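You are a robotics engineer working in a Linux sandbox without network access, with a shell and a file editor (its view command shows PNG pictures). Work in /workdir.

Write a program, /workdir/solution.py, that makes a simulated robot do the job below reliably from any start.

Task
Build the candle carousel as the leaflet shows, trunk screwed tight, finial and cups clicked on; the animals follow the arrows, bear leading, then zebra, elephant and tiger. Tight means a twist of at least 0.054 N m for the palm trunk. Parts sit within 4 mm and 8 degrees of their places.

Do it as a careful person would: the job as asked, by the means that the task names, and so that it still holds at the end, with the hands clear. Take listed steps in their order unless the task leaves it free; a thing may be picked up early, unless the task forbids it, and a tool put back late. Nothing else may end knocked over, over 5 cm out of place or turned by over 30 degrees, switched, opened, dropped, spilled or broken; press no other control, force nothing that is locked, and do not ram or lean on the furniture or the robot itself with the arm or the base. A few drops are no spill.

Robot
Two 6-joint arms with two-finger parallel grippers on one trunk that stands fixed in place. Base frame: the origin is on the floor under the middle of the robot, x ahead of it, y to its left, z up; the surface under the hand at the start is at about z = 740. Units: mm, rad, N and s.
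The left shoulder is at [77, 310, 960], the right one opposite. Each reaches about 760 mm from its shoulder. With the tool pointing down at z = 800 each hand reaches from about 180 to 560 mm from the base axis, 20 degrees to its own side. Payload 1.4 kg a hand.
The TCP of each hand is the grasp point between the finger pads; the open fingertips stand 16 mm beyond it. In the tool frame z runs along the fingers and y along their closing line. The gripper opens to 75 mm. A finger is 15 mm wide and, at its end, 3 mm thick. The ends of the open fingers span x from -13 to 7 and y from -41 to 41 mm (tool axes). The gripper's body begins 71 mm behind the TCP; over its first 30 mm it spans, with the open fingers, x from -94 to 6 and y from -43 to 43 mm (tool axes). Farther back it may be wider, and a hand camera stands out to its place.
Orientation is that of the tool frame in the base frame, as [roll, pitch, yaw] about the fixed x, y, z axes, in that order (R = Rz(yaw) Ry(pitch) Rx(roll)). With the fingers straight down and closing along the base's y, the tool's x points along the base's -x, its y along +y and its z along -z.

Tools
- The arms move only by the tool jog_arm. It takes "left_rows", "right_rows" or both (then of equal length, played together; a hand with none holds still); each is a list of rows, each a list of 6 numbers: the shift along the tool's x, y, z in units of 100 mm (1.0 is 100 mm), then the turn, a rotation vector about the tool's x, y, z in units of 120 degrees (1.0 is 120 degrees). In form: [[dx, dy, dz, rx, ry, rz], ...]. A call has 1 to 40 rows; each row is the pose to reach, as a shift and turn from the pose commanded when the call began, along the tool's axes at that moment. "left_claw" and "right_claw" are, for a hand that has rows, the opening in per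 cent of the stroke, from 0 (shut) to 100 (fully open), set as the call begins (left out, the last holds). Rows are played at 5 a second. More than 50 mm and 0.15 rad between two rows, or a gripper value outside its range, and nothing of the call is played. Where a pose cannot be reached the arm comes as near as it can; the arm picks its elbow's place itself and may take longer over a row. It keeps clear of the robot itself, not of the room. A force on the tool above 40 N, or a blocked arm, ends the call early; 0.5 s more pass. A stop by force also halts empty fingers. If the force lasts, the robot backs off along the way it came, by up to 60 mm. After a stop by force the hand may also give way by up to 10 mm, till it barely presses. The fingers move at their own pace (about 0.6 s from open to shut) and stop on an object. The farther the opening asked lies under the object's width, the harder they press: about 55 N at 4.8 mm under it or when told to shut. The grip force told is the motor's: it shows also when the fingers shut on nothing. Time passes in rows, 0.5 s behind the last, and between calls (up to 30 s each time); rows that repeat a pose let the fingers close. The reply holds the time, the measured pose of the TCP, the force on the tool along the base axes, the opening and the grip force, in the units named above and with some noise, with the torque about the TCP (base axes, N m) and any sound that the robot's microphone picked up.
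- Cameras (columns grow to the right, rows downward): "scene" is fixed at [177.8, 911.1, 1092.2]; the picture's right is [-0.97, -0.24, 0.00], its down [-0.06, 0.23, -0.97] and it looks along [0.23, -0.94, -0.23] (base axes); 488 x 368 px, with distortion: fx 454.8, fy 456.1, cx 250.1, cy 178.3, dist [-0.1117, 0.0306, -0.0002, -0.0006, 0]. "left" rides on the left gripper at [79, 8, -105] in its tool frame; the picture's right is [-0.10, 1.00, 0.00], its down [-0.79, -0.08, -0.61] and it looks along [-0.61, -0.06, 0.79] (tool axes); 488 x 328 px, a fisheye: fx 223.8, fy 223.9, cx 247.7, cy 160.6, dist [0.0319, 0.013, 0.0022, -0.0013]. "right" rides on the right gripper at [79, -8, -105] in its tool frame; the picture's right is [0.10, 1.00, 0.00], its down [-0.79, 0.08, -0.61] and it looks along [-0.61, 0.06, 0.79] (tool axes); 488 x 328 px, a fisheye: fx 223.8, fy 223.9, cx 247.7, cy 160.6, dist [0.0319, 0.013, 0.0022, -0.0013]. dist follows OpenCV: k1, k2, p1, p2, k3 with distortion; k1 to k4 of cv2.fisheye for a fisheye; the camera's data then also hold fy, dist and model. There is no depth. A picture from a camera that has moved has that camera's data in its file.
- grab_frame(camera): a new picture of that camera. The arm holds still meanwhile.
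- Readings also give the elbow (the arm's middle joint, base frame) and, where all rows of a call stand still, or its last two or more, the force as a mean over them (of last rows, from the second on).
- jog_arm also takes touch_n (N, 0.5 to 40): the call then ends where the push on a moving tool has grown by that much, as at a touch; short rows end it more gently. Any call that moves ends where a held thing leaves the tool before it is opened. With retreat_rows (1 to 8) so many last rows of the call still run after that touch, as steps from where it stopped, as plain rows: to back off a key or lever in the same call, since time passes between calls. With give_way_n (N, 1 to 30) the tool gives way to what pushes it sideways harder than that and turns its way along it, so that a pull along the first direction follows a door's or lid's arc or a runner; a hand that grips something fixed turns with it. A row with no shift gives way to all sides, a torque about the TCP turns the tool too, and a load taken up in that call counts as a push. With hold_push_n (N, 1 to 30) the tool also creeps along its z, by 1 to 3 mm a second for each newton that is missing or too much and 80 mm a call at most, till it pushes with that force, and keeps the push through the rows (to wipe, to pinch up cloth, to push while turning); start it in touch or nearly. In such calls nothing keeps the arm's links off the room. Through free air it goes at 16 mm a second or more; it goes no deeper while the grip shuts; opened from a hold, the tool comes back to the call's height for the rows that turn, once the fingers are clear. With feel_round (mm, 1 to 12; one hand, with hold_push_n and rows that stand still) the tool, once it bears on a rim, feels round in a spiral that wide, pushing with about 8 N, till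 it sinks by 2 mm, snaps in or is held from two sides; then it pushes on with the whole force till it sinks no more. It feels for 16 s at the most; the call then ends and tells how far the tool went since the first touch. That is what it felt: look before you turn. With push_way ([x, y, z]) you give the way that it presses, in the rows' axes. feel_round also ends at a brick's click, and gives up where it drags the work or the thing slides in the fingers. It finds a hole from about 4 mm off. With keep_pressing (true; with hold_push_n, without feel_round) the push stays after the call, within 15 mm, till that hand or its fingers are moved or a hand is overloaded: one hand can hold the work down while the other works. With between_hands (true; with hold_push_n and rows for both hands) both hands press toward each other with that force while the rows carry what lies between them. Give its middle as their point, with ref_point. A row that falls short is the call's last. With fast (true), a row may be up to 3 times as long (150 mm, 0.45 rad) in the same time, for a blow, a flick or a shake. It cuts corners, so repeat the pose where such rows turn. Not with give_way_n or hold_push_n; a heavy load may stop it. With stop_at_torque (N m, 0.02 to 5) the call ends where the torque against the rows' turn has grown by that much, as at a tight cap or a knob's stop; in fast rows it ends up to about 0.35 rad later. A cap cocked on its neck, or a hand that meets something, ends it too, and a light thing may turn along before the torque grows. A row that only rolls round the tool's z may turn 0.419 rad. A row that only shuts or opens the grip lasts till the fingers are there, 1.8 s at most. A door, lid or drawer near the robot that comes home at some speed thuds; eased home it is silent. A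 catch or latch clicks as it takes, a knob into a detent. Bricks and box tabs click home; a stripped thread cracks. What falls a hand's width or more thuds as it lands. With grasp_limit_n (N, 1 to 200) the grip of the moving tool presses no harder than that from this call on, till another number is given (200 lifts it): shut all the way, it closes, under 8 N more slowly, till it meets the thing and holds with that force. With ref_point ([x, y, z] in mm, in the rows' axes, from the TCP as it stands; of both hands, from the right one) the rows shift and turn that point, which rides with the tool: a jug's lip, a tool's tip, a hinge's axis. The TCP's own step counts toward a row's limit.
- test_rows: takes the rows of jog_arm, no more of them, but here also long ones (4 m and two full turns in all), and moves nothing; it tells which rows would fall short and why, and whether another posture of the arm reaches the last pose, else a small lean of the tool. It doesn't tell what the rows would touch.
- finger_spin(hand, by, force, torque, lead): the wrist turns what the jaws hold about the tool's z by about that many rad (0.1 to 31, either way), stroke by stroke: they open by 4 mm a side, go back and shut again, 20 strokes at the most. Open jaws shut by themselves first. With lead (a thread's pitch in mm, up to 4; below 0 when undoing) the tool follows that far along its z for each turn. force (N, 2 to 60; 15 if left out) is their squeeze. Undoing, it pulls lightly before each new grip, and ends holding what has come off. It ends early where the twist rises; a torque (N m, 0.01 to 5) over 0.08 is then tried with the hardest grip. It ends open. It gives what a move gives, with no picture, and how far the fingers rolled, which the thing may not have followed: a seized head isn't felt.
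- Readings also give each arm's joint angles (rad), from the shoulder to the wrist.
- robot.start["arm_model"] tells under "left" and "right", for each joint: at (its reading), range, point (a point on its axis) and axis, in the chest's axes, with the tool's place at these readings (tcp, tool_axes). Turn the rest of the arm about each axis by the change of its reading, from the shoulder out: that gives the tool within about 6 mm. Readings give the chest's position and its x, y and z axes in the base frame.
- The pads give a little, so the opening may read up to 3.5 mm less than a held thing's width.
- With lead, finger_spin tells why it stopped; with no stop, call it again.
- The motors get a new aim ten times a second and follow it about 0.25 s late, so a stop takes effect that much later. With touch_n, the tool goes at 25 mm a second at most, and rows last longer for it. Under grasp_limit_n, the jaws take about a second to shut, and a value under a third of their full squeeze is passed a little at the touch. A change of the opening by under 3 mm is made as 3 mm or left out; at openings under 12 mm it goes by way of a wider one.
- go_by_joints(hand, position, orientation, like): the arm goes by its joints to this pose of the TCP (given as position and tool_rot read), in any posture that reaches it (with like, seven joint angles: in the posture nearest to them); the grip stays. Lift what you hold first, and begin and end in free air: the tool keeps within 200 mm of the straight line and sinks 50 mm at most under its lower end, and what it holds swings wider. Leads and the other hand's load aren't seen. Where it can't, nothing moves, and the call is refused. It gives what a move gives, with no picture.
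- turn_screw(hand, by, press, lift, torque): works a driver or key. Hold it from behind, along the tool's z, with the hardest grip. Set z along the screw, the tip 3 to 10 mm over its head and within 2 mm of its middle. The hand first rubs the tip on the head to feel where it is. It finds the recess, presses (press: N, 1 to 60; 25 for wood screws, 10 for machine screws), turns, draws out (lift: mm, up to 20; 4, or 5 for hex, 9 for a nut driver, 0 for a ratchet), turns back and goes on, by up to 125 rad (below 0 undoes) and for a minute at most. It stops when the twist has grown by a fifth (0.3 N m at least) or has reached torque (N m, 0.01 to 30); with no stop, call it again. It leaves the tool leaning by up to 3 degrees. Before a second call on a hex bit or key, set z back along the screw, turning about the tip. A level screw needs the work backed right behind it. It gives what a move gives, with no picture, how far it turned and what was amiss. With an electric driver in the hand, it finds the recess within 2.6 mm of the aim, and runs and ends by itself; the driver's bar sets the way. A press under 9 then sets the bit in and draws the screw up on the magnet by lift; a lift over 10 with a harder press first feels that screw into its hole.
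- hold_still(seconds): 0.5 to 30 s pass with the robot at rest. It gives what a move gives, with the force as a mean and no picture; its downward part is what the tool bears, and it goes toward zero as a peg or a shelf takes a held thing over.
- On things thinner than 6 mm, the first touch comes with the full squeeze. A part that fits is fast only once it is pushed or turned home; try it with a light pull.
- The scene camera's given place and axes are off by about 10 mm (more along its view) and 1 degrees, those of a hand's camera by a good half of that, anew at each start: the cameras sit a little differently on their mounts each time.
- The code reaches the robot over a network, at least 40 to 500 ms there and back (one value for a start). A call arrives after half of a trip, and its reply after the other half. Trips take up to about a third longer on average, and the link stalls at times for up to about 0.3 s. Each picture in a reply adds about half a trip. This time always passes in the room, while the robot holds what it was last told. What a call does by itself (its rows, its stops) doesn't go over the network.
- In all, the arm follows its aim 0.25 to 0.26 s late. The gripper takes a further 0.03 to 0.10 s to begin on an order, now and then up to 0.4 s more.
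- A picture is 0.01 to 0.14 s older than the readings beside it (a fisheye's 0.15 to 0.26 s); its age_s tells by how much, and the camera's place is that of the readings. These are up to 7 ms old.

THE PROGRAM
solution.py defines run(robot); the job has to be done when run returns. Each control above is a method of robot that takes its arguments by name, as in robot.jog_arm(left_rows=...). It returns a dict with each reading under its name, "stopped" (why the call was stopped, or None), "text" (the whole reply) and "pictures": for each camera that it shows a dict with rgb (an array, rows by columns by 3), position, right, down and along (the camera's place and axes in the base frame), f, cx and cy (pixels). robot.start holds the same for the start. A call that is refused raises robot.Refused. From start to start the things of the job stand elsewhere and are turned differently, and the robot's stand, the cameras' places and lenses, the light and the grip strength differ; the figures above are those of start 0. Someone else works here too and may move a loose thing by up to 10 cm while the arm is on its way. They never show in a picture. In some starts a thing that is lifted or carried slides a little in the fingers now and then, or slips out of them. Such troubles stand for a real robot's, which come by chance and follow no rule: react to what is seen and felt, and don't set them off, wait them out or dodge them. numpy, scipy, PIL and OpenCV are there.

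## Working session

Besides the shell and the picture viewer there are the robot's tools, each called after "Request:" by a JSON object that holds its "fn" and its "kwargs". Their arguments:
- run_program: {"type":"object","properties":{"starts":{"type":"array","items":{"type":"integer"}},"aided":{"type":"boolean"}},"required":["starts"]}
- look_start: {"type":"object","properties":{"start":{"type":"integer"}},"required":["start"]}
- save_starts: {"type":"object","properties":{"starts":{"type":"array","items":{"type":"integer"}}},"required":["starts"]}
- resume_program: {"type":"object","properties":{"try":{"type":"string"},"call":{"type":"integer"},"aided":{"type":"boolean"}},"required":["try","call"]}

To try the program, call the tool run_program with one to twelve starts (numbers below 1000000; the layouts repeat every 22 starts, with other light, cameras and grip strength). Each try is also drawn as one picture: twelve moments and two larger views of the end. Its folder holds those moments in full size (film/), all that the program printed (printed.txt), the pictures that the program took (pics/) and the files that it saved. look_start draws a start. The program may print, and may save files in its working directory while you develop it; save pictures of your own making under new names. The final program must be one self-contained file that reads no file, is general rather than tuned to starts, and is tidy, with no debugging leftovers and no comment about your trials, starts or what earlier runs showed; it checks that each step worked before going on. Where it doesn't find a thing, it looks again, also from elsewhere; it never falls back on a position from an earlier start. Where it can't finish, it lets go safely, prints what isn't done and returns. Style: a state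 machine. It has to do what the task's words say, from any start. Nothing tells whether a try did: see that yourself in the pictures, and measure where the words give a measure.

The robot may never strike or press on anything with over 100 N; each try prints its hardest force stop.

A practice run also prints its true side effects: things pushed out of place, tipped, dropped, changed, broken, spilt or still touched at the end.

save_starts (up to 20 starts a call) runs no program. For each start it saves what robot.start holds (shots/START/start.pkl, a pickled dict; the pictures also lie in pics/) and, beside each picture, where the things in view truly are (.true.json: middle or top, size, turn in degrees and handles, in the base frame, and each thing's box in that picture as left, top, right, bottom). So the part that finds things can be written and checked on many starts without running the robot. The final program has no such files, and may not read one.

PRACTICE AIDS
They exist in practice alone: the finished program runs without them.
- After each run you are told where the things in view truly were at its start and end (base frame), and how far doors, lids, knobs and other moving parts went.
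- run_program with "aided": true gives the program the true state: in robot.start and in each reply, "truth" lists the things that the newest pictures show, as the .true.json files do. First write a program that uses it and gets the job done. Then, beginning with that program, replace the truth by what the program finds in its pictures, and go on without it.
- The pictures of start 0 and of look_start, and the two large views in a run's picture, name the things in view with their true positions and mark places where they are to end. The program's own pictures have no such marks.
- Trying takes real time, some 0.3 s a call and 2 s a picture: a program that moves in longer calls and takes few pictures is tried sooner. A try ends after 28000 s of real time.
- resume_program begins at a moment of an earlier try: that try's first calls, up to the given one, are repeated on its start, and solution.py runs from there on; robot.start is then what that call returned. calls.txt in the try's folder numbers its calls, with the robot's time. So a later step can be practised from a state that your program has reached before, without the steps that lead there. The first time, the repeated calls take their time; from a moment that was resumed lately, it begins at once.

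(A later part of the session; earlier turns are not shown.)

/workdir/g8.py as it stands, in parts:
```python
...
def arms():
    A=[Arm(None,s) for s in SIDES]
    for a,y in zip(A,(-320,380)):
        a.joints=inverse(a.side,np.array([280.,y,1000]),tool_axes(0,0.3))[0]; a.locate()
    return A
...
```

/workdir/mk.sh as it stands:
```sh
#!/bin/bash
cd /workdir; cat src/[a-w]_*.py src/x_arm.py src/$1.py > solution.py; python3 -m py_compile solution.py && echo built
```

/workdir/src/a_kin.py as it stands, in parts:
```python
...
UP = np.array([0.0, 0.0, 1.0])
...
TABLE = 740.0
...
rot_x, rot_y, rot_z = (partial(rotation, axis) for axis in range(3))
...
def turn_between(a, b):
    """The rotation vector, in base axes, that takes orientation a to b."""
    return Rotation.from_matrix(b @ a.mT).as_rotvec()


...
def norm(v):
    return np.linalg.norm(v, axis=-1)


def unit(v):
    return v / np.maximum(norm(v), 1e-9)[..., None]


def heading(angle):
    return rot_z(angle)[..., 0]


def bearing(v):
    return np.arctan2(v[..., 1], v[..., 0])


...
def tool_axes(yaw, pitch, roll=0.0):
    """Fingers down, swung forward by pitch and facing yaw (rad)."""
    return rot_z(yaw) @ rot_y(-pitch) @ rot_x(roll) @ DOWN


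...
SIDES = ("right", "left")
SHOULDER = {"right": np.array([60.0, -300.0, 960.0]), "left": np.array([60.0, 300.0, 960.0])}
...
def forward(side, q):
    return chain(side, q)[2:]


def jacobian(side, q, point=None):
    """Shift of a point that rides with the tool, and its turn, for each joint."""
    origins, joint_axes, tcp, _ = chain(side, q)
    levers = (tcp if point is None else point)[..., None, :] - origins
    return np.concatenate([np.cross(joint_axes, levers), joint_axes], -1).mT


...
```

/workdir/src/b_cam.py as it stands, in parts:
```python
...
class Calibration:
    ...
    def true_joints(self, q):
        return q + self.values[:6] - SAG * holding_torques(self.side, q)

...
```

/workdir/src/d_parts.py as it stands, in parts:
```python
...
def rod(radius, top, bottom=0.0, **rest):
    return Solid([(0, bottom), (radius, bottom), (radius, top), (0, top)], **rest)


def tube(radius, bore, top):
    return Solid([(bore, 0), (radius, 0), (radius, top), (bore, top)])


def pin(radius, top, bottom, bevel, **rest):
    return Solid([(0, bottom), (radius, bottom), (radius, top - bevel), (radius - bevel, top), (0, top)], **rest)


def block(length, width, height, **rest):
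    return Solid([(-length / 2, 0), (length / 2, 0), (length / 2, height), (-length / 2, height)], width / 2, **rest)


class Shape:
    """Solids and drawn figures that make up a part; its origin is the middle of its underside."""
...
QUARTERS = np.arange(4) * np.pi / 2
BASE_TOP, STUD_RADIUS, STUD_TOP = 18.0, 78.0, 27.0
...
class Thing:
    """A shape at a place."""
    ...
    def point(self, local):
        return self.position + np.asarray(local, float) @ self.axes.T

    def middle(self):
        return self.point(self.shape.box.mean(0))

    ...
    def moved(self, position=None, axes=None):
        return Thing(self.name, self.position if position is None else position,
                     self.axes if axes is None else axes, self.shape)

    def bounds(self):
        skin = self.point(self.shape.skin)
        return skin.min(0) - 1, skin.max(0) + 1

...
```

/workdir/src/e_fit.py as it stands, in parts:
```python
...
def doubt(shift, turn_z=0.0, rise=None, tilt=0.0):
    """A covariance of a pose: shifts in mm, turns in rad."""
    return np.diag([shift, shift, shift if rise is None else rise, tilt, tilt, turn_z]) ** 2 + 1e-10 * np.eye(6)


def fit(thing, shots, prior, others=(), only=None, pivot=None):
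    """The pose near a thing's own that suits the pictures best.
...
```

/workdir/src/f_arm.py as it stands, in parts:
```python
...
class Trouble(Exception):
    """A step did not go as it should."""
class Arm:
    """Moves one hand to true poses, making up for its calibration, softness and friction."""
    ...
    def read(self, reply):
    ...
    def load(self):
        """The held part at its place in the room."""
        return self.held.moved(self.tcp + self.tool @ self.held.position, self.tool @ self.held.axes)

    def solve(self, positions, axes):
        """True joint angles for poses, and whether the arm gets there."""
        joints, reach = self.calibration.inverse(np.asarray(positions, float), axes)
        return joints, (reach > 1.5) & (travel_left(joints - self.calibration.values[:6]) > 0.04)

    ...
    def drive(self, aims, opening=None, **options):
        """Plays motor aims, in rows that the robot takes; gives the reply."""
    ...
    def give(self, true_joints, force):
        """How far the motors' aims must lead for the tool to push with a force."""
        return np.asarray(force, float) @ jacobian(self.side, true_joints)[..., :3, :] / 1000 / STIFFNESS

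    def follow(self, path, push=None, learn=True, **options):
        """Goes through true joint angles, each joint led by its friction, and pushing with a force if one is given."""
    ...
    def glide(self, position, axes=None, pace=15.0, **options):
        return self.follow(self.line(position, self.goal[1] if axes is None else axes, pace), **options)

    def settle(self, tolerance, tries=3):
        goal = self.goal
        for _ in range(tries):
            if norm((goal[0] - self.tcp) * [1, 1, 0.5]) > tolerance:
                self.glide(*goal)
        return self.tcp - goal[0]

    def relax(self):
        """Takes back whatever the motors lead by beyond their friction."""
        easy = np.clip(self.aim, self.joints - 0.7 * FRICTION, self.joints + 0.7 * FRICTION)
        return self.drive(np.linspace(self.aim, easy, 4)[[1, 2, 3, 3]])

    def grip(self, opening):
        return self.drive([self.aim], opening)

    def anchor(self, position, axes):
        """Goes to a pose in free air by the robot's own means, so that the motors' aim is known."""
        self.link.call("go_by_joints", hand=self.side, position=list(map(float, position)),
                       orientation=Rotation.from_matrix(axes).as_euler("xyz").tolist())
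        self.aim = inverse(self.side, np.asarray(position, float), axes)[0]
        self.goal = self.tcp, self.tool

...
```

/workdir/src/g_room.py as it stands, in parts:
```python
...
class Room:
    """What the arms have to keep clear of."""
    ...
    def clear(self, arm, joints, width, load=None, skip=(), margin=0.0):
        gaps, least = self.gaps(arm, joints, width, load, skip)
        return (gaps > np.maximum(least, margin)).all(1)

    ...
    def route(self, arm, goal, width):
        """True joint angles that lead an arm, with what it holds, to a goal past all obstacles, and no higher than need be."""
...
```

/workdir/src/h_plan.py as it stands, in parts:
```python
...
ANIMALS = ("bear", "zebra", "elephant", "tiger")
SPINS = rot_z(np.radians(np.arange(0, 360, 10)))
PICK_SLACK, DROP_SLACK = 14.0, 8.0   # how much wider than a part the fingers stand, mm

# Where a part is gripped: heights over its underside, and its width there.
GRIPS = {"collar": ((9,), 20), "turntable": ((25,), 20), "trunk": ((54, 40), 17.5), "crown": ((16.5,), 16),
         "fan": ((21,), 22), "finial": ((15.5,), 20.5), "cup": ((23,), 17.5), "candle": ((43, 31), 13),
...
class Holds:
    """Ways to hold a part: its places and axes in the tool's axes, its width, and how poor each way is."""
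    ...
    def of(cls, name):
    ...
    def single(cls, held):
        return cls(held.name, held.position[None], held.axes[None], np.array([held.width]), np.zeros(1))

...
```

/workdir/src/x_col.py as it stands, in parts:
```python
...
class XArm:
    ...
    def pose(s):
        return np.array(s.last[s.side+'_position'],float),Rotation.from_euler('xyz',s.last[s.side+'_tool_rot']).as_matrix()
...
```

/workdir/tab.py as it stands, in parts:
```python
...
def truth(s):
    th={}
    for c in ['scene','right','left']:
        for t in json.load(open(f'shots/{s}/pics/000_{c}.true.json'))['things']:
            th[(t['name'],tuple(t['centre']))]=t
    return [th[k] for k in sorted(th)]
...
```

```bash
cd /workdir && python3 - <<'E'
s=open('src/h_plan.py').read()
s=s.replace('"trunk": ((54, 40), 17.5)','"trunk": ((60, 50, 38), 17.5)')
s+='''

def resting(name, spot, axes):
    """A part lying or standing on the table with its middle over a spot."""
    thing = Thing(name, [0, 0, 0], axes)
    return thing.moved(np.r_[spot[:2] - thing.middle()[:2], TABLE - thing.bounds()[0][2] - 1])


def plan_transfer(room, part, seats, spots, shunned):
    """The first move of the best way to bring a part to one of some seats, over rests on the table if need be.

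    Gives its cost, the arm, the hold and where the part is to go; shunned moves count as poor.
    """
    holds = Holds.of(part.name)

    def rate(thing, slack, lifts, skip):
        return np.array([holds.rate(room, arm, thing, slack, lifts, skip=skip)[0] for arm in room.arms]) + holds.costs / 2

    start = rate(part, PICK_SLACK, (0, 25), ())
    for side, held in shunned:
        alike = np.exp(-(norm(turn_between(holds.axes, held.axes[None])) / 0.25) ** 2) if held.name == part.name else 0
        start[SIDES.index(side)] += 4 * alike
    stops = list(seats)
    costs = [rate(seat.thing(), DROP_SLACK, seat.lifts(), [part]) + seat.cost for seat in seats]
    if np.isfinite(start).any() and min((start + c).min() for c in costs) > EXTRA_MOVE + 4:
        upright = part.axes[2, 2] > 0.9
        attitudes = [np.eye(3)] + ([] if upright else [part.axes] if part.axes[2, 2] > -0.7 else [rot_y(np.pi / 2)])
        rests = [resting(part.name, spot, rot_z(yaw) @ axes) for spot in spots for axes in attitudes
                 for yaw in (np.arange(9) * 2 * np.pi / 9 if part.name in ANIMALS or axes[2, 2] < 0.9 else [0.0])]
        at_rest = np.array([rate(rest, PICK_SLACK, (0, 25), [part]) for rest in rests])
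        onward = np.min(costs, 0)
        for _ in range(2):
            to_go = (at_rest + onward).min((1, 2)) + EXTRA_MOVE
            onward = np.minimum(onward, (at_rest + to_go[:, None, None]).min(0))
        stops += rests
        costs += list(at_rest + to_go[:, None, None])
    total = start + np.array(costs)
    stop, side, row = np.unravel_index(total.argmin(), total.shape)
    return total.min(), room.arms[side], holds.thing(row), stops[stop]


# How far a part goes down from its first touch to its seat, and how much of that it may fall.
FITS = {"collar": (42, 30), "turntable": (26, 12), "trunk": (9, 4), "crown": (60, 45), "fan": (38, 24), "finial": (10, 2),
        "cup": (9, 0), "candle": (16, 5), **{name: (7, 0) for name in ANIMALS}}


class Seat:
    """The place of a part on the thing that takes it."""

    def __init__(self, name, host, position, yaw=0.0, cost=0.0):
        self.name, self.host, self.position, self.yaw, self.cost = name, host, np.array(position, float), yaw, cost
        self.depth, self.fall = FITS[name]

    def thing(self):
        return Thing(self.name, self.host.point(self.position), rot_z(self.host.yaw() + self.yaw))

    def lifts(self):
        return self.fall, self.depth + 6
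'''
s=s.replace("PICK_SLACK, DROP_SLACK = 14.0, 8.0   # how much wider than a part the fingers stand, mm\n","PICK_SLACK, DROP_SLACK = 14.0, 8.0   # how much wider than a part the fingers stand, mm\nEXTRA_MOVE = 6.0                     # the cost of setting a part down on the way\n")
open('src/h_plan.py','w').write(s)
s=open('src/d_parts.py').read()
s=s.replace('''    def bounds(self):''','''    def take(self, other):
        """Adopts another's pose."""
        self.position, self.axes = other.position, other.axes

    def bounds(self):''')
open('src/d_parts.py','w').write(s)
E
cat > src/k_hand.py <<'E'

# ------------------------------------------------------ picking and placing

GOOD_MATCH = 0.45
HOST_DOUBT = {"base": doubt(2, 0.03, 0.4), "turntable": doubt(1.5, 0.08, 0.4), "trunk": doubt(1.5, 0, 0.4, 0.006),
              "fan": doubt(1.5, 0, 0.4), "cup": doubt(1.5, 0, 0.4)}
PECKS = np.array([[0, 0, 0], [0, 0, 0]] + [radius * heading(2.4 * k) for k, radius in enumerate(np.linspace(1.3, 3.2, 10))])


def trace(*words):
    pass


class Lost(Trouble):
    """A thing is not where it was thought to be."""


class Worker:
    """The moves of one arm with the parts."""

    def __init__(self, arm, room):
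        self.arm, self.room = arm, room

    def go(self, position, axes, opening=None):
        arm = self.arm
        goal, reached = arm.solve(position, axes)
        if not reached:
            raise Trouble(f"the {arm.side} hand cannot reach {np.round(position)}")
        if opening is not None and opening < arm.width - 3:
            arm.grip(opening)
        path = self.room.route(arm, goal, arm.width)
        arm.follow(path, learn=len(path) < 12)
        if opening is not None and opening > arm.width + 3:
            arm.grip(opening)

    def views(self, position, axes, opening=None):
        """Pictures from both sides of a pose, and then from the pose itself."""
        arm = self.arm
        across = unit(axes[:, 1] * [1, 1, 0])
        across = across if across @ (arm.tcp - position) > 0 else -across
        inward = unit((SHOULDER[arm.side] - position) * [1, 1, 0])
        shots = []
        for way in (across, -across):
            places = position + [[side, up, pull] for side in (45, 30) for up in (30, 55, 10) for pull in (0, 35)] @ np.array([way, UP, inward])
            joints, usable = arm.solve(places, axes[None])
            usable &= self.room.clear(arm, joints, opening or arm.width, arm.held, margin=8)
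            if usable.any():
                self.go(places[usable.argmax()], axes, opening)
                shots.append(arm.look())
        self.go(position, axes, opening)
        return shots + [arm.look()]

    def refit(self, thing, shots, prior, **options):
        others = [t for t in self.room.things if t is not thing] + ([self.arm.load()] if self.arm.held else [])
        found = fit(thing, shots, prior, others, **options)
        trace("refit", thing.name, found.position, "moved", found.position - thing.position, found.match)
        if found.match < GOOD_MATCH:
            raise Lost(f"the {thing.name} is not where it was")
        thing.take(found)

    def pose_for(self, held, thing, slack, lifts):
        cost, places, tools = Holds.single(held).rate(self.room, self.arm, thing, slack, lifts)
        if not np.isfinite(cost[0]):
            raise Trouble(f"no room for the {self.arm.side} hand at the {thing.name}")
        return places[0], tools[0]

    def look_in_hand(self, shot, prior):
        """Finds how the held part sits in the fingers."""
        arm = self.arm
        expected = arm.held.moved(shot.tcp + shot.tool @ arm.held.position, shot.tool @ arm.held.axes)
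        to_room = np.kron(np.eye(2), shot.tool)
        found = fit(expected, [shot], to_room @ prior @ to_room.T, pivot=shot.tcp + 6 * shot.tool[:, 2])
        trace("in hand", arm.width, found.position - expected.position, np.degrees(turn_between(expected.axes, found.axes)), found.match)
        if found.match > GOOD_MATCH:
            arm.held.take(found.moved((found.position - shot.tcp) @ shot.tool, shot.tool.T @ found.axes))
        return found.match

    def pick(self, part, held):
        arm, opening = self.arm, held.width + PICK_SLACK
        position, axes = self.pose_for(held, part, PICK_SLACK, (0, 25))
        shots = self.views(position + 25 * UP, axes, opening)
        upright = part.axes[2, 2] > 0.98
        self.refit(part, shots, doubt(2.5, 0.05 if part.name in ANIMALS or not upright else 0.0, 0.4, 0 if upright else 0.03))
        position, axes = self.pose_for(held, part, PICK_SLACK, (0, 25))
        if norm(turn_between(axes, arm.goal[1])) > 0.1:
            self.go(position + 25 * UP, axes)
        arm.glide(position + 12 * UP, axes)
        arm.glide(position)
        error = arm.settle(0.8)
        tcp, tool = arm.tcp, arm.tool
        arm.grip(0)
        trace("picked", part.name, error, arm.width, arm.tcp - tcp)
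        if not held.width - 6 < arm.width < held.width + 3:
            arm.grip(opening)
            raise Lost(f"the fingers missed the {part.name}")
        shift = (part.position - tcp) @ tool - held.position
        held.position = held.position + shift * [1, 0, 1]
        arm.held = held
        self.room.things.remove(part)
        arm.glide(arm.tcp + 25 * UP, pace=8)
        self.look_in_hand(arm.look(), np.diag([0.8, 0.4, 0.8, 0.01, 0.03, 0.01]) ** 2)

    def release(self):
        arm = self.arm
        part = arm.load()
        arm.relax()
        opening, arm.held = arm.held.width + DROP_SLACK, None
        arm.grip(opening)
        self.room.things.append(part)
        return part

    def set_down(self, rest):
        arm = self.arm
        position, axes = self.pose_for(arm.held, rest, DROP_SLACK, (0, 25))
        self.go(position + 20 * UP, axes)
        arm.glide(position + 6 * UP)
        arm.glide(position, pace=4)
        part = self.release()
        part.take(rest.moved(np.r_[part.position[:2], rest.position[2]]))
        return part

    def insert(self, seat):
        """Brings the held part over its seat and tries it there till it goes in."""
        arm = self.arm
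        position, axes = self.pose_for(arm.held, seat.thing(), DROP_SLACK, seat.lifts())
        shots = self.views(position + (seat.depth + 16) * UP, axes)
        need = min(seat.depth - seat.fall, 8)
        for offset in PECKS:
            self.refit(seat.host, shots, HOST_DOUBT[seat.host.name])
            self.look_in_hand(shots[-1], np.diag([0.5, 0.3, 0.5, 0.01, 0.02, 0.01]) ** 2)
            target = seat.thing()
            if seat.name not in ANIMALS:
                target.axes = rot_z(bearing(np.cross(axes[:, 1], UP)) - bearing(np.cross(arm.held.axes[1], UP)))
            axes = target.axes @ arm.held.axes.T
            position = target.position - axes @ arm.held.position + offset
            touch = position + seat.depth * UP
            arm.glide(touch + 9 * UP, axes)
            arm.glide(touch + 3 * UP, pace=6)
            error = arm.settle(0.6)
            arm.glide(touch - (need + 2) * UP, pace=4, learn=False)
            sunk = touch[2] - arm.tcp[2]
            trace("peck", offset, error, "to", arm.tcp - touch, arm.force)
            if sunk > need / 2 + 0.5:
                return position
            arm.glide(touch + 14 * UP, pace=6, learn=False)
            shots = shots[:2] + [arm.look()]
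        raise Trouble(f"the {seat.name} does not go in")
E
cat > src/x_arm.py <<'E'
import pickle,time,os
np.set_printoptions(precision=1,suppress=True,linewidth=190)
LOG=[]
def trace(*w): print('  %d'%X.calls,*[('%.2f'%x if isinstance(x,float) else x) for x in w])
def extra(r):
    return [l for l in r['text'].split('\n') if not l.startswith(('t:','left_','right_','chest','right joints allow','left joints allow'))]
def ori(y=0,p=0,r=0): return tool_axes(*np.radians([y,p,r]))
def yp(R): return '%d/%d'%(np.degrees(bearing(np.cross(R[:,1],UP))),np.degrees(np.arctan2(-R[2,0],-R[2,2])))
class X:
    robot=None; truth={}; calls=0; W={}; all=None
    @staticmethod
    def call(name,**kw):
        r=getattr(X.robot,name)(**kw); X.calls+=1
        for t in r.get('truth') or []: X.truth[t['name']]=t
        X.all=r.get('truth')
        if 't' in r:
            X.last=r
            for a in X.arms: a.read(r)
            ex=[l for l in extra(r) if 'sound' in l.lower() or 'reach' in l or 'click' in l]
            if r['stopped'] or ex: print('   [%d %s]'%(X.calls,name),r['stopped'],ex,r.get('sound'))
        return r
call=X.call
def tr(name): return [t for n,t in X.truth.items() if name in n][0]
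def trs(name): t=tr(name); return f"{name}{[int(v) for v in t['centre']]} y{t['yaw']:.0f} T{t['tilt']}"
_look=Arm.look
def look(a,tag=None):
    sh=_look(a); sh.tag=tag; sh.truth=X.all; sh.call=X.calls; LOG.append(sh); return sh
Arm.look=look
def save():
    pickle.dump([dict(rgb=x.rgb,side=x.side,joints=x.joints,width=x.width,tag=x.tag or x.call,truth=x.truth,slack=x.slack) for x in LOG],open('shots.pkl','wb'))
    pickle.dump({a.side:vars(a.calibration) for a in X.arms},open('cal.pkl','wb'))
def flat(t): return t and {k:v for k,v in vars(t).items() if k!='shape'}
def unflat(d):
    if d: t=Thing(d['name'],d['position']); vars(t).update(d); return t
def mark(name):
    print('MARK',name,X.calls); pickle.dump((X.calls,X.truth,[flat(t) for t in X.room.things],[{k:(vars(v) if k=='calibration' else flat(v) if k=='held' else v) for k,v in vars(a).items() if k!='link'} for a in X.arms]),open('m_'+name+'.pkl','wb'))
def begin(robot,resume):
    X.robot=robot; X.arms=a,b=Arm(X,'right'),Arm(X,'left'); X.room=Room(X.arms)
    X.calls,X.truth,W,st=pickle.load(open('/workdir/runs/'+resume.replace('/','/m_')+'.pkl','rb'))
    X.room.things=[Thing(*v) for v in W.values()] if isinstance(W,dict) else [unflat(d) for d in W]
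    for x,d in zip(X.arms,st): vars(x.calibration).update(d.pop('calibration')); vars(x).update(d); x.held=unflat(x.held)
    X.room.clutter=[Thing('leaflet',[700,-135,740],rot_y(0.3),Shape(block(80,420,300,plain=True))),Thing('wall',[400,-490,740],shape=Shape(block(500,40,300,plain=True))),Thing('tea',[440,330,740],shape=Shape(block(290,200,70,plain=True)))]
    return Worker(a,X.room),Worker(b,X.room),X.room
def get(name,k=0): return [t for t in X.room.things if t.name==name][k]
PARK={'right':([280,-320,1000],ori(0,15)),'left':([280,380,1000],ori(0,15))}
def park(w): w.go(np.array(PARK[w.arm.side][0],float),PARK[w.arm.side][1])
E
cat > src/x_e20.py <<'E'
def transfer(ws,room,part,seats,spots):
    while True:
        t0=time.process_time(); cost,arm,held,stop=plan_transfer(room,part,seats,spots,[]); w=ws[SIDES.index(arm.side)]
        print('plan',part.name,'%.1f'%cost,arm.side,yp(held.axes.T),held.position,'seat' if isinstance(stop,Seat) else (stop.position,np.degrees(bearing(stop.axes[:,2]))),'%.1fs'%(time.process_time()-t0))
        o=ws[1-SIDES.index(arm.side)]
        if norm(o.arm.tcp-PARK[o.arm.side][0])>30: park(o)
        w.pick(part,held)
        if isinstance(stop,Seat): return w,stop
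        part=w.set_down(stop); print(trs(part.name))
def run(robot):
    try:
        ws=begin(robot,'024_start32/finial'); room=ws[2]; R,L=ws[:2]
        room.things=[t for t in room.things if t.name not in('cup','bear')]+[Thing('cup',[x,y,740]) for x,y in((603,104),(603,-56),(310,172),(237,52))]
        for n,z in (('crown',878),('fan',900)): get(n).position[2]=z; get(n).axes=np.eye(3)
        get('fan').shape=Shape(tube(11,3.3,28),rod(66,13,plain=True),pin(3,38,28,1))
        get('rack').position+=[4,2,0]
        for w in (R,L):
            w.arm.goal=w.arm.tcp,w.arm.tool; park(w); w.arm.anchor(*PARK[w.arm.side])
        seat=Seat('finial',get('fan'),[0,0,28])
        w,seat=transfer(ws,room,get('finial'),[seat],np.array([[300,-60],[330,-270],[450,-300],[492,175.]])); a=w.arm; mark('held')
        p=w.insert(seat); print(yp(a.tool),trs('finial')); mark('in')
        for F in (3,6,9,12,15,18,21):
            a.follow(a.solve(p[None],a.goal[1][None])[0],push=-F*UP); print(F,a.tcp-p,a.force,trs('finial'),trs('base'))
        a.look()
    finally: save()
E
./mk.sh x_e20
```

```text
built
```

Request:
{"fn": "resume_program", "kwargs": {"try": "024_start32", "call": 554, "aided": true}}

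```text
start 32: the program crashed; ended at 866 s after 33 calls; force stops 0; side effects: carousel finial is still touched; picture: runs/026_start32/film.png
truly, at the start (base frame, mm): carousel base middle [433.0, -115.0, 770.0], turned -90.0 degrees; brass collar middle [355.0, -245.0, 748.0], turned 118.0 degrees; carousel turntable middle [556.0, -384.0, 761.0], turned 95.0 degrees; wooden tiger middle [368.0, 178.0, 758.0], turned 9.0 degrees; wooden elephant middle [629.0, 182.0, 760.0], turned 52.0 degrees; wooden zebra middle [260.0, -157.0, 763.0], turned 68.0 degrees; wooden bear middle [292.0, -47.0, 758.0], turned -60.0 degrees; palm crown middle [284.0, -294.0, 751.0], turned 97.0 degrees; carousel fan middle [407.0, -352.0, 754.0], turned 95.0 degrees; thin red candle middle [318.0, 106.0, 779.0], turned 84.0 degrees; thin red candle middle [368.0, 101.0, 779.0], turned 84.0 degrees; thin red candle middle [417.0, 96.0, 779.0], turned 84.0 degrees; thin red candle middle [467.0, 91.0, 779.0], turned 84.0 degrees; palm trunk middle [517.0, 36.0, 813.0], turned 84.0 degrees; brass finial middle [492.0, 175.0, 750.0], turned 9.0 degrees; candle cup middle [603.0, 104.0, 755.0], turned -146.0 degrees
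truly, at the end (base frame, mm): carousel base middle [432.0, -115.0, 770.0], turned -90.0 degrees; carousel turntable middle [432.0, -115.0, 795.0], turned 140.0 degrees; wooden tiger middle [368.0, 178.0, 758.0], turned 9.0 degrees; wooden elephant middle [629.0, 182.0, 760.0], turned 52.0 degrees; wooden zebra middle [260.0, -157.0, 763.0], turned 68.0 degrees; wooden bear middle [461.0, -136.0, 796.0], turned 50.0 degrees; palm crown middle [432.0, -115.0, 889.0], turned 90.0 degrees; carousel fan middle [432.0, -115.0, 914.0], turned 136.0 degrees; thin red candle middle [318.0, 106.0, 779.0], turned 84.0 degrees; thin red candle middle [368.0, 101.0, 779.0], turned 84.0 degrees; thin red candle middle [417.0, 96.0, 779.0], turned 84.0 degrees; thin red candle middle [472.0, 93.0, 779.0], turned 85.0 degrees; palm trunk middle [432.0, -115.0, 873.0], turned 156.0 degrees; brass finial middle [436.0, -120.0, 953.0], turned 116.0 degrees; candle cup middle [603.0, 104.0, 755.0], turned -146.0 degrees; candle cup middle [603.0, -56.0, 755.0], turned 127.0 degrees
plan finial 4.0 left 0/85 [15.4  0.  12.4] seat 0.2s
  565 refit finial [493.4 188.  748.1] moved [ 0.6  1.7 -0.4] 0.74
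  570 picked finial [-0.7 -0.1  0.2] 18.70 [ 1.4 -0.1  0.7]
  572 in hand 18.70 [ 0.4  0.1 -0.4] [-0.4 -0.  -0.2] 0.74
MARK held 572
  578 refit fan [ 431.8 -115.1  900.1] moved [-1.  -0.8  0.1] 0.74
  578 in hand 18.70 [ 0.   0.2 -0. ] [0.5 0.5 0.1] 0.72
  584 peck [0. 0. 0.] [ 0.4 -0.6  1.7] to [ 0.4 -0.7 -7.1] [-0.3  0.8 -0.7]
-50/85 finial[434, -117, 944] y116 T2
MARK in 584
3 [-0.4  0.2  0.6] [ 0.3 -0.2  3.1] finial[434, -117, 943] y116 T2 base[432, -115, 770] y-90 T0
6 [-0.2  1.4 -1.2] [0.3 0.  7.2] finial[434, -116, 943] y116 T2 base[432, -115, 770] y-90 T0
   [587 jog_arm] stopped in row 3 (left hand): the arm was blocked; the commanded pose is now the measured one [] None
Traceback (most recent call last):
  File "solution.py", line 1356, in run
    a.follow(a.solve(p[None],a.goal[1][None])[0],push=-F*UP); print(F,a.tcp-p,a.force,trs('finial'),trs('base'))
    ~~~~~~~~^^^^^^^^^^^^^^^^^^^^^^^^^^^^^^^^^^^^^^^^^^^^^^^^
  File "solution.py", line 841, in follow
    reply = self.drive(aims + aims[-1:], **options)
  File "solution.py", line 822, in drive
    raise Trouble(f"the {self.side} arm stopped: {reply['stopped'] or 'out of reach'}")
<run_path>.Trouble: the left arm stopped: stopped in row 3 (left hand): the arm was blocked; the commanded pose is now the measured one
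```

```bash
cd /workdir && cat > src/x_e21.py <<'E'
def run(robot):
    try:
        ws=begin(robot,'026_start32/in'); room=ws[2]; R,L=ws[:2]; a=L.arm
        f=L.release(); print(f.position,trs('finial')); park(L); print(trs('finial'))
        a=R.arm; f.take(Thing('finial',get('fan').point([0,0,30]))); top=f.point([0,0,26.5]); axes=ori(27,15)
        p=top-axes@[1.5,0,15.5]
        S=R.views(p+15*UP,axes,0); R.refit(f,S,doubt(1,0,1.5,0.02)); mark('over')
        p=f.point([0,0,26.5])-axes@[1.5,0,15.5]; a.glide(p+4*UP); a.settle(0.5)
        for F in (0,4,8,12,16,20,24):
            r=a.follow(a.solve(p[None],a.goal[1][None])[0],push=-F*UP); print(F,a.tcp-p,a.force,trs('finial'),trs('base'),extra(r))
        a.look(); a.relax(); a.glide(p+20*UP); a.look(); print(trs('finial'),list(r)); mark('pressed')
    finally: save()
E
./mk.sh x_e21
```

```text
built
```

Request:
{"fn": "resume_program", "kwargs": {"try": "026_start32", "call": 584, "aided": true}}

```text
start 32: the program ran to its end; ended at 891 s after 25 calls; force stops 0; side effects: none; picture: runs/027_start32/film.png
truly, at the start (base frame, mm): carousel base middle [433.0, -115.0, 770.0], turned -90.0 degrees; brass collar middle [355.0, -245.0, 748.0], turned 118.0 degrees; carousel turntable middle [556.0, -384.0, 761.0], turned 95.0 degrees; wooden tiger middle [368.0, 178.0, 758.0], turned 9.0 degrees; wooden elephant middle [629.0, 182.0, 760.0], turned 52.0 degrees; wooden zebra middle [260.0, -157.0, 763.0], turned 68.0 degrees; wooden bear middle [292.0, -47.0, 758.0], turned -60.0 degrees; palm crown middle [284.0, -294.0, 751.0], turned 97.0 degrees; carousel fan middle [407.0, -352.0, 754.0], turned 95.0 degrees; thin red candle middle [318.0, 106.0, 779.0], turned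 84.0 degrees; thin red candle middle [368.0, 101.0, 779.0], turned 84.0 degrees; thin red candle middle [417.0, 96.0, 779.0], turned 84.0 degrees; thin red candle middle [467.0, 91.0, 779.0], turned 84.0 degrees; palm trunk middle [517.0, 36.0, 813.0], turned 84.0 degrees; brass finial middle [492.0, 175.0, 750.0], turned 9.0 degrees; candle cup middle [603.0, 104.0, 755.0], turned -146.0 degrees
truly, at the end (base frame, mm): carousel base middle [432.0, -115.0, 770.0], turned -90.0 degrees; carousel turntable middle [433.0, -115.0, 795.0], turned 140.0 degrees; wooden tiger middle [368.0, 178.0, 758.0], turned 9.0 degrees; wooden elephant middle [629.0, 182.0, 760.0], turned 52.0 degrees; wooden zebra middle [260.0, -157.0, 763.0], turned 68.0 degrees; wooden bear middle [461.0, -137.0, 796.0], turned 50.0 degrees; palm crown middle [433.0, -115.0, 889.0], turned 90.0 degrees; carousel fan middle [433.0, -115.0, 914.0], turned 136.0 degrees; thin red candle middle [318.0, 106.0, 779.0], turned 84.0 degrees; thin red candle middle [368.0, 101.0, 779.0], turned 84.0 degrees; thin red candle middle [417.0, 96.0, 779.0], turned 84.0 degrees; thin red candle middle [472.0, 93.0, 779.0], turned 85.0 degrees; palm trunk middle [433.0, -115.0, 873.0], turned 156.0 degrees; brass finial middle [433.0, -115.0, 943.0], turned 117.0 degrees; candle cup middle [603.0, 104.0, 755.0], turned -146.0 degrees; candle cup middle [603.0, -56.0, 755.0], turned 127.0 degrees
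[ 432.3 -115.9  931.1] finial[433, -116, 943] y116 T0
finial[433, -116, 943] y116 T0
  594 refit finial [ 431.1 -115.2  930.3] moved [-0.7 -0.1  0.2] 0.71
MARK over 594
0 [0.8 0.6 2.3] [0.6 0.5 0.7] finial[433, -116, 943] y116 T0 base[432, -115, 770] y-90 T0 ['stops so far: 6']
4 [-1.8 -0.4 -0.4] [0.2 0.6 3.7] finial[431, -116, 943] y116 T1 base[432, -115, 770] y-90 T0 ['stops so far: 6']
8 [-2.4 -0.6 -1.9] [-0.2  0.1  6. ] finial[431, -116, 943] y116 T3 base[432, -115, 770] y-90 T0 ['stops so far: 6']
12 [-2.1 -1.9 -3.7] [-1.6 -0.3 13.7] finial[432, -117, 943] y116 T6 base[432, -115, 770] y-90 T0 ['stops so far: 6']
16 [-4.5 -2.5 -3.4] [-1.5 -0.6 13.3] finial[430, -117, 943] y116 T8 base[432, -115, 770] y-90 T0 ['stops so far: 6']
20 [-4.6 -2.7 -4.4] [ 0.7  0.  17.2] finial[430, -118, 943] y117 T8 base[432, -115, 770] y-90 T0 ['stops so far: 6']
24 [-6.6 -3.8 -6.3] [ 0.7 -1.  21.5] finial[429, -118, 943] y117 T9 base[432, -115, 770] y-90 T0 ['stops so far: 6']
finial[433, -115, 943] y117 T0 ['stopped', 'text', 't', 'left_position', 'left_tool_rot', 'left_contact_force', 'left_moment', 'left_width', 'left_grasp_force', 'left_joint angles', 'left_elbow', 'right_position', 'right_tool_rot', 'right_contact_force', 'right_moment', 'right_width', 'right_grasp_force', 'right_joint angles', 'right_elbow', "right joints allow a turn about the tool's z of", 'chest position', 'chest axes', 'stops so far', 'truth', 'pictures']
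MARK pressed 609
```

```bash
cd /workdir && grep -il "click\|sound\|heard" runs/*/printed.txt runs/*/calls.txt | head; cat > src/x_e22.py <<'E'
def run(robot):
    try:
        ws=begin(robot,'027_start32/over'); room=ws[2]; R,L=ws[:2]; a=R.arm; f=get('finial'); axes=ori(27,12)
        a.grip(34); p=f.point([0,0,15.5])-axes@[0,0,5]; a.glide(p+15*UP,axes); a.glide(p); a.settle(0.5); a.grip(0); p=a.tcp.copy(); print(a.width,trs('finial')); mark('gripped')
        q=a.true_joints.copy(); base=a.aim.copy(); fix=np.zeros(6)
        for F in (4,8,12,16,20,24,28,32,36):
            r=a.drive(np.r_[np.linspace(a.aim,base+fix+a.give(q,-F*UP),3)[1:],[base+fix+a.give(q,-F*UP)]]); print(F,a.tcp-p,np.degrees(turn_between(axes,a.tool)),a.force,trs('finial'),trs('base'),extra(r))
            fix-=0.7*np.linalg.solve(jacobian(a.side,q),np.r_[(a.tcp-p)*[1,1,0],0,0,0])
        a.look(); a.relax(); a.glide(p+6*UP,pace=2,learn=False); print(a.tcp-p,a.force,trs('finial'),trs('turntable')); a.glide(p,pace=2,learn=False); a.grip(34); a.glide(p+30*UP); a.look(); mark('pressed')
    finally: save()
E
./mk.sh x_e22
```

```text
built
```

Request:
{"fn": "resume_program", "kwargs": {"try": "027_start32", "call": 594, "aided": true}}

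```text
start 32: the program ran to its end; ended at 902 s after 23 calls; force stops 0; side effects: none; picture: runs/028_start32/film.png
truly, at the start (base frame, mm): carousel base middle [433.0, -115.0, 770.0], turned -90.0 degrees; brass collar middle [355.0, -245.0, 748.0], turned 118.0 degrees; carousel turntable middle [556.0, -384.0, 761.0], turned 95.0 degrees; wooden tiger middle [368.0, 178.0, 758.0], turned 9.0 degrees; wooden elephant middle [629.0, 182.0, 760.0], turned 52.0 degrees; wooden zebra middle [260.0, -157.0, 763.0], turned 68.0 degrees; wooden bear middle [292.0, -47.0, 758.0], turned -60.0 degrees; palm crown middle [284.0, -294.0, 751.0], turned 97.0 degrees; carousel fan middle [407.0, -352.0, 754.0], turned 95.0 degrees; thin red candle middle [318.0, 106.0, 779.0], turned 84.0 degrees; thin red candle middle [368.0, 101.0, 779.0], turned 84.0 degrees; thin red candle middle [417.0, 96.0, 779.0], turned 84.0 degrees; thin red candle middle [467.0, 91.0, 779.0], turned 84.0 degrees; palm trunk middle [517.0, 36.0, 813.0], turned 84.0 degrees; brass finial middle [492.0, 175.0, 750.0], turned 9.0 degrees; candle cup middle [603.0, 104.0, 755.0], turned -146.0 degrees
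truly, at the end (base frame, mm): carousel base middle [432.0, -115.0, 770.0], turned -90.0 degrees; carousel turntable middle [432.0, -115.0, 795.0], turned 140.0 degrees; wooden tiger middle [368.0, 178.0, 758.0], turned 9.0 degrees; wooden elephant middle [629.0, 182.0, 760.0], turned 52.0 degrees; wooden zebra middle [260.0, -157.0, 763.0], turned 68.0 degrees; wooden bear middle [461.0, -136.0, 796.0], turned 50.0 degrees; palm crown middle [432.0, -115.0, 889.0], turned 90.0 degrees; carousel fan middle [432.0, -115.0, 914.0], turned 136.0 degrees; thin red candle middle [318.0, 106.0, 779.0], turned 84.0 degrees; thin red candle middle [368.0, 101.0, 779.0], turned 84.0 degrees; thin red candle middle [417.0, 96.0, 779.0], turned 84.0 degrees; thin red candle middle [472.0, 93.0, 779.0], turned 85.0 degrees; palm trunk middle [432.0, -115.0, 873.0], turned 156.0 degrees; brass finial middle [432.0, -115.0, 942.0], turned 116.0 degrees; candle cup middle [603.0, 104.0, 755.0], turned -146.0 degrees; candle cup middle [603.0, -56.0, 755.0], turned 127.0 degrees
19.0 finial[432, -115, 943] y116 T0
MARK gripped 601
4 [-0.8 -0.8 -1. ] [ 0.2 -0.1 -0.2] [1.6 0.3 3.9] finial[432, -115, 943] y116 T0 base[432, -115, 770] y-90 T0 ['stops so far: 6']
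8 [-0.8 -0.8 -1. ] [ 0.2 -0.1 -0.2] [-0.3 -0.1  5.2] finial[432, -115, 943] y116 T0 base[432, -115, 770] y-90 T0 ['stops so far: 6']
12 [-0.8  0.2 -1.8] [ 0.2 -0.1 -0.2] [ 0.8 -0.3 10. ] finial[432, -115, 943] y116 T0 base[432, -115, 770] y-90 T0 ['stops so far: 6']
16 [-1.7 -0.8 -3. ] [-0.2  0.3  0. ] [ 0.  -0.8 12.5] finial[431, -115, 943] y116 T0 base[432, -115, 770] y-90 T0 ['stops so far: 6']
20 [-1.3 -0.5 -4.5] [-0.2  0.4 -0.1] [-1.2  0.  16. ] finial[432, -115, 942] y116 T0 base[432, -115, 770] y-90 T0 ['heard: snap', 'stops so far: 6']
24 [-1.9 -0.9 -4.8] [-0.2  0.4 -0.1] [ 0.1 -0.1 18.8] finial[431, -115, 942] y116 T0 base[432, -115, 770] y-90 T0 ['stops so far: 6']
28 [-2.1 -0.7 -6.5] [-0.4  0.9  0. ] [-0.4 -0.2 23. ] finial[432, -115, 942] y116 T0 base[432, -115, 770] y-90 T0 ['stops so far: 6']
32 [-2.6 -1.4 -8.4] [-0.7  1.3  0. ] [ 0.9  0.3 26.7] finial[432, -115, 942] y116 T0 base[432, -115, 770] y-90 T0 ['stops so far: 6']
36 [ -2.8  -1.5 -12.1] [-1.1  2.   0. ] [ 1.3  0.6 29.4] finial[431, -115, 942] y116 T0 base[432, -115, 770] y-90 T0 ['stops so far: 6']
[-0.6 -0.3  3.4] [-0.4 -1.  -2.5] finial[431, -115, 946] y116 T0 turntable[432, -115, 800] y140 T0
MARK pressed 617
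```

```bash
cd /workdir && sed -i "s/if 'sound' in l.lower() or 'reach' in l or 'click' in l\]/if 'heard' in l or 'reach' in l]/; s/,ex,r.get('sound'))/,ex,r.get('heard'))/" src/x_arm.py && sed -n '1,10p' src/x_e20.py | sed '/^def run/,$d' >> src/x_arm.py && cat > src/x_e23.py <<'E'
def cups(): return [(t['centre'],t['yaw'],t['tilt']) for t in X.all or [] if 'cup' in t['name']]
def run(robot):
    try:
        ws=begin(robot,'028_start32/pressed'); room=ws[2]; R,L=ws[:2]; B=get('base'); park(R)
        get('fan').shape=Shape(tube(11,3.3,28),rod(66,13,plain=True),pin(3,38,28,1))
        seats=[Seat('cup',B,STUD_RADIUS*heading(a+np.pi/4)+[0,0,BASE_TOP]) for a in QUARTERS]
        w,seat=transfer(ws,room,get('cup',1),seats,np.array([[300,-60],[330,-270],[450,-300],[492,175.]])); a=w.arm; mark('held')
        p=w.insert(seat); print(yp(a.tool),seat.thing().position,cups()); mark('in')
        a.glide(p,learn=False); p=a.tcp.copy(); q=a.true_joints.copy(); base=a.aim.copy(); fix=np.zeros(6); axes=a.tool
        for F in (3,6,9,12,15,18,21,24):
            g=a.give(q,-F*UP)
            if abs(g).max()>0.24: break
            r=a.drive(np.r_[np.linspace(a.aim,base+fix+g,3)[1:],[base+fix+g]]); print(F,'%.2f'%abs(g).max(),a.tcp-p,np.degrees(turn_between(axes,a.tool)),a.force,trs('base'))
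            fix-=0.7*np.linalg.solve(jacobian(a.side,q),np.r_[(a.tcp-p)*[1,1,0],0,0,0])
            if r.get('heard'): break
        a.look(); print(cups()); a.relax(); mark('pressed')
    finally: save()
E
./mk.sh x_e23
```

```text
built
```

Request:
{"fn": "resume_program", "kwargs": {"try": "028_start32", "call": 617, "aided": true}}

```text
start 32: the program ran to its end; ended at 948 s after 38 calls; force stops 0; side effects: carousel cup1 is still touched; picture: runs/029_start32/film.png
truly, at the start (base frame, mm): carousel base middle [433.0, -115.0, 770.0], turned -90.0 degrees; brass collar middle [355.0, -245.0, 748.0], turned 118.0 degrees; carousel turntable middle [556.0, -384.0, 761.0], turned 95.0 degrees; wooden tiger middle [368.0, 178.0, 758.0], turned 9.0 degrees; wooden elephant middle [629.0, 182.0, 760.0], turned 52.0 degrees; wooden zebra middle [260.0, -157.0, 763.0], turned 68.0 degrees; wooden bear middle [292.0, -47.0, 758.0], turned -60.0 degrees; palm crown middle [284.0, -294.0, 751.0], turned 97.0 degrees; carousel fan middle [407.0, -352.0, 754.0], turned 95.0 degrees; thin red candle middle [318.0, 106.0, 779.0], turned 84.0 degrees; thin red candle middle [368.0, 101.0, 779.0], turned 84.0 degrees; thin red candle middle [417.0, 96.0, 779.0], turned 84.0 degrees; thin red candle middle [467.0, 91.0, 779.0], turned 84.0 degrees; palm trunk middle [517.0, 36.0, 813.0], turned 84.0 degrees; brass finial middle [492.0, 175.0, 750.0], turned 9.0 degrees; candle cup middle [603.0, 104.0, 755.0], turned -146.0 degrees
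truly, at the end (base frame, mm): carousel base middle [432.0, -115.0, 770.0], turned -90.0 degrees; brass collar middle [433.0, -115.0, 766.0], turned 44.0 degrees; carousel turntable middle [432.0, -115.0, 795.0], turned 140.0 degrees; wooden tiger middle [368.0, 178.0, 758.0], turned 9.0 degrees; wooden elephant middle [629.0, 182.0, 760.0], turned 52.0 degrees; wooden zebra middle [260.0, -157.0, 763.0], turned 68.0 degrees; wooden bear middle [461.0, -136.0, 796.0], turned 50.0 degrees; palm crown middle [432.0, -115.0, 889.0], turned 90.0 degrees; carousel fan middle [432.0, -115.0, 914.0], turned 136.0 degrees; thin red candle middle [318.0, 106.0, 779.0], turned 84.0 degrees; thin red candle middle [368.0, 101.0, 779.0], turned 84.0 degrees; thin red candle middle [417.0, 96.0, 779.0], turned 84.0 degrees; thin red candle middle [472.0, 93.0, 779.0], turned 85.0 degrees; palm trunk middle [432.0, -115.0, 873.0], turned 156.0 degrees; brass finial middle [432.0, -115.0, 942.0], turned 116.0 degrees; candle cup middle [603.0, 104.0, 755.0], turned -146.0 degrees
plan cup 4.3 left 0/50 [17.6  0.  25.8] seat 0.9s
  624 refit cup [602.3 -55.2 739.7] moved [-0.7  0.8 -0.3] 0.71
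  628 picked cup [ 0.2 -0.  -0.3] 16.00 [ 0.6 -0.8  0.1]
  630 in hand 16.00 [-0.3  0.6 -0.3] [0.9 1.1 0. ] 0.62
MARK held 630
  636 refit base [ 430.9 -115.7  740.2] moved [-2.2 -1.7 -0.1] 0.52
  636 in hand 16.00 [-0.3  1.  -0.2] [ 1.8  0.6 -0. ] 0.65
  640 peck [0. 0. 0.] [0.4 0.1 0.3] to [ 1.3 -0.4 -3.5] [-3.1  4.3  6.8]
  642 refit base [ 431.6 -115.4  740.2] moved [0.7 0.3 0. ] 0.53
  642 in hand 15.60 [-0.1  0.4 -0. ] [ 0.5  0.3 -0. ] 0.70
  648 peck [0. 0. 0.] [ 0.4  0.  -1.2] to [ 0.2 -0.8 -8.4] [-0.3  1.8  1.4]
-50/53 [376.6 -60.  758.2] [([603.0, 104.0, 755.0], -146.0, 0)]
MARK in 648
3 0.06 [-0.1  1.4 -1.5] [ 0.   0.3 -0. ] [-0.6 -0.4  4.1] base[432, -115, 770] y-90 T0
6 0.11 [-0.   1.8 -2.4] [0.2 0.4 0.1] [0.6 0.4 6.2] base[432, -115, 770] y-90 T0
9 0.17 [-1.4  1.8 -3.3] [0.5 0.6 0. ] [-0.5  0.1  7.1] base[432, -115, 770] y-90 T0
12 0.22 [-2.4  2.3 -4.6] [ 0.7  1.  -0. ] [ 0.4 -0.7 11.1] base[432, -115, 770] y-90 T0
[([603.0, 104.0, 755.0], -146.0, 0)]
MARK pressed 655
```

```bash
cd /workdir && cat > src/x_e24.py <<'E'
def run(robot):
    try:
        ws=begin(robot,'029_start32/pressed'); room=ws[2]; R,L=ws[:2]; B=get('base'); a=L.arm
        p=a.tcp.copy(); q=a.true_joints.copy(); base=a.aim.copy(); axes=a.tool
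        try:
          for F in (8,11,12,13,14,15,16,17,18,20,22,24):
            g=a.give(q,-F*UP)
            r=a.drive(np.r_[np.linspace(a.aim,base+g,3)[1:],[base+g]*2]); print(F,(a.aim-a.joints)*1e3,a.tcp-p,a.force,trs('base'))
            if r.get('heard'): break
        except Trouble as e: print(F,(base+g-a.joints)*1e3,a.tcp-p,a.force)
        a.relax(); print(a.tcp-p,a.force); a.look(); a.glide(p,axes,learn=False); mark('again')
        for F in (10,15,20):
            r=call('jog_arm',left_rows=[[0]*6]*8,hold_push_n=F,push_way=(forward(a.side,a.aim)[1].T@-UP).tolist()); print(F,r['t'],a.tcp-p,a.force,trs('base'),extra(r))
        a.look()
    finally: save()
E
./mk.sh x_e24
```

```text
built
```

Request:
{"fn": "resume_program", "kwargs": {"try": "029_start32", "call": 655, "aided": true}}

```text
start 32: the program ran to its end; ended at 961 s after 9 calls; force stops 0; side effects: carousel cup1 is still touched; picture: runs/030_start32/film.png
truly, at the start (base frame, mm): carousel base middle [433.0, -115.0, 770.0], turned -90.0 degrees; brass collar middle [355.0, -245.0, 748.0], turned 118.0 degrees; carousel turntable middle [556.0, -384.0, 761.0], turned 95.0 degrees; wooden tiger middle [368.0, 178.0, 758.0], turned 9.0 degrees; wooden elephant middle [629.0, 182.0, 760.0], turned 52.0 degrees; wooden zebra middle [260.0, -157.0, 763.0], turned 68.0 degrees; wooden bear middle [292.0, -47.0, 758.0], turned -60.0 degrees; palm crown middle [284.0, -294.0, 751.0], turned 97.0 degrees; carousel fan middle [407.0, -352.0, 754.0], turned 95.0 degrees; thin red candle middle [318.0, 106.0, 779.0], turned 84.0 degrees; thin red candle middle [368.0, 101.0, 779.0], turned 84.0 degrees; thin red candle middle [417.0, 96.0, 779.0], turned 84.0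 degrees; thin red candle middle [467.0, 91.0, 779.0], turned 84.0 degrees; palm trunk middle [517.0, 36.0, 813.0], turned 84.0 degrees; brass finial middle [492.0, 175.0, 750.0], turned 9.0 degrees; candle cup middle [603.0, 104.0, 755.0], turned -146.0 degrees
truly, at the end (base frame, mm): carousel base middle [433.0, -116.0, 770.0], turned -90.0 degrees; brass collar middle [433.0, -116.0, 766.0], turned 44.0 degrees; carousel turntable middle [433.0, -116.0, 795.0], turned 140.0 degrees; wooden tiger middle [368.0, 178.0, 758.0], turned 9.0 degrees; wooden elephant middle [629.0, 182.0, 760.0], turned 52.0 degrees; wooden zebra middle [260.0, -157.0, 763.0], turned 68.0 degrees; wooden bear middle [461.0, -137.0, 796.0], turned 50.0 degrees; palm crown middle [433.0, -115.0, 889.0], turned 90.0 degrees; carousel fan middle [433.0, -116.0, 914.0], turned 136.0 degrees; thin red candle middle [318.0, 106.0, 779.0], turned 84.0 degrees; thin red candle middle [368.0, 101.0, 779.0], turned 84.0 degrees; thin red candle middle [417.0, 96.0, 779.0], turned 84.0 degrees; thin red candle middle [472.0, 93.0, 779.0], turned 85.0 degrees; palm trunk middle [433.0, -116.0, 873.0], turned 156.0 degrees; brass finial middle [433.0, -116.0, 942.0], turned 116.0 degrees; candle cup middle [603.0, 104.0, 755.0], turned -146.0 degrees
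8 [ -2.1  43.3  44.8 168.    6.5   1.4] [-1.8  2.1 -3.5] [ 1.3 -2.   7.8] base[432, -115, 770] y-90 T0
   [657 jog_arm] stopped in row 4 (left hand): the arm was blocked; the commanded pose is now the measured one [] None
11 [ -1.1  60.8  59.  240.4   7.9   2.8] [ 0.5 -0.3  0.8] [-0.1  0.7 -0.7]
[ 0.2 -0.1  0.5] [-0.3 -0.3  0.5]
MARK again 660
10 956.4 [ 1.3 -1.2 -1.7] [-6.1  7.7 11.2] base[433, -116, 770] y-90 T0 ['stops so far: 7']
15 958.5 [ 2.3 -2.4 -3.7] [-8.9 10.4 16.1] base[433, -116, 770] y-90 T0 ['stops so far: 7']
20 960.7 [ 3.3 -4.1 -4.3] [-11.6  12.6  19.5] base[433, -116, 770] y-90 T0 ['stops so far: 7']
```

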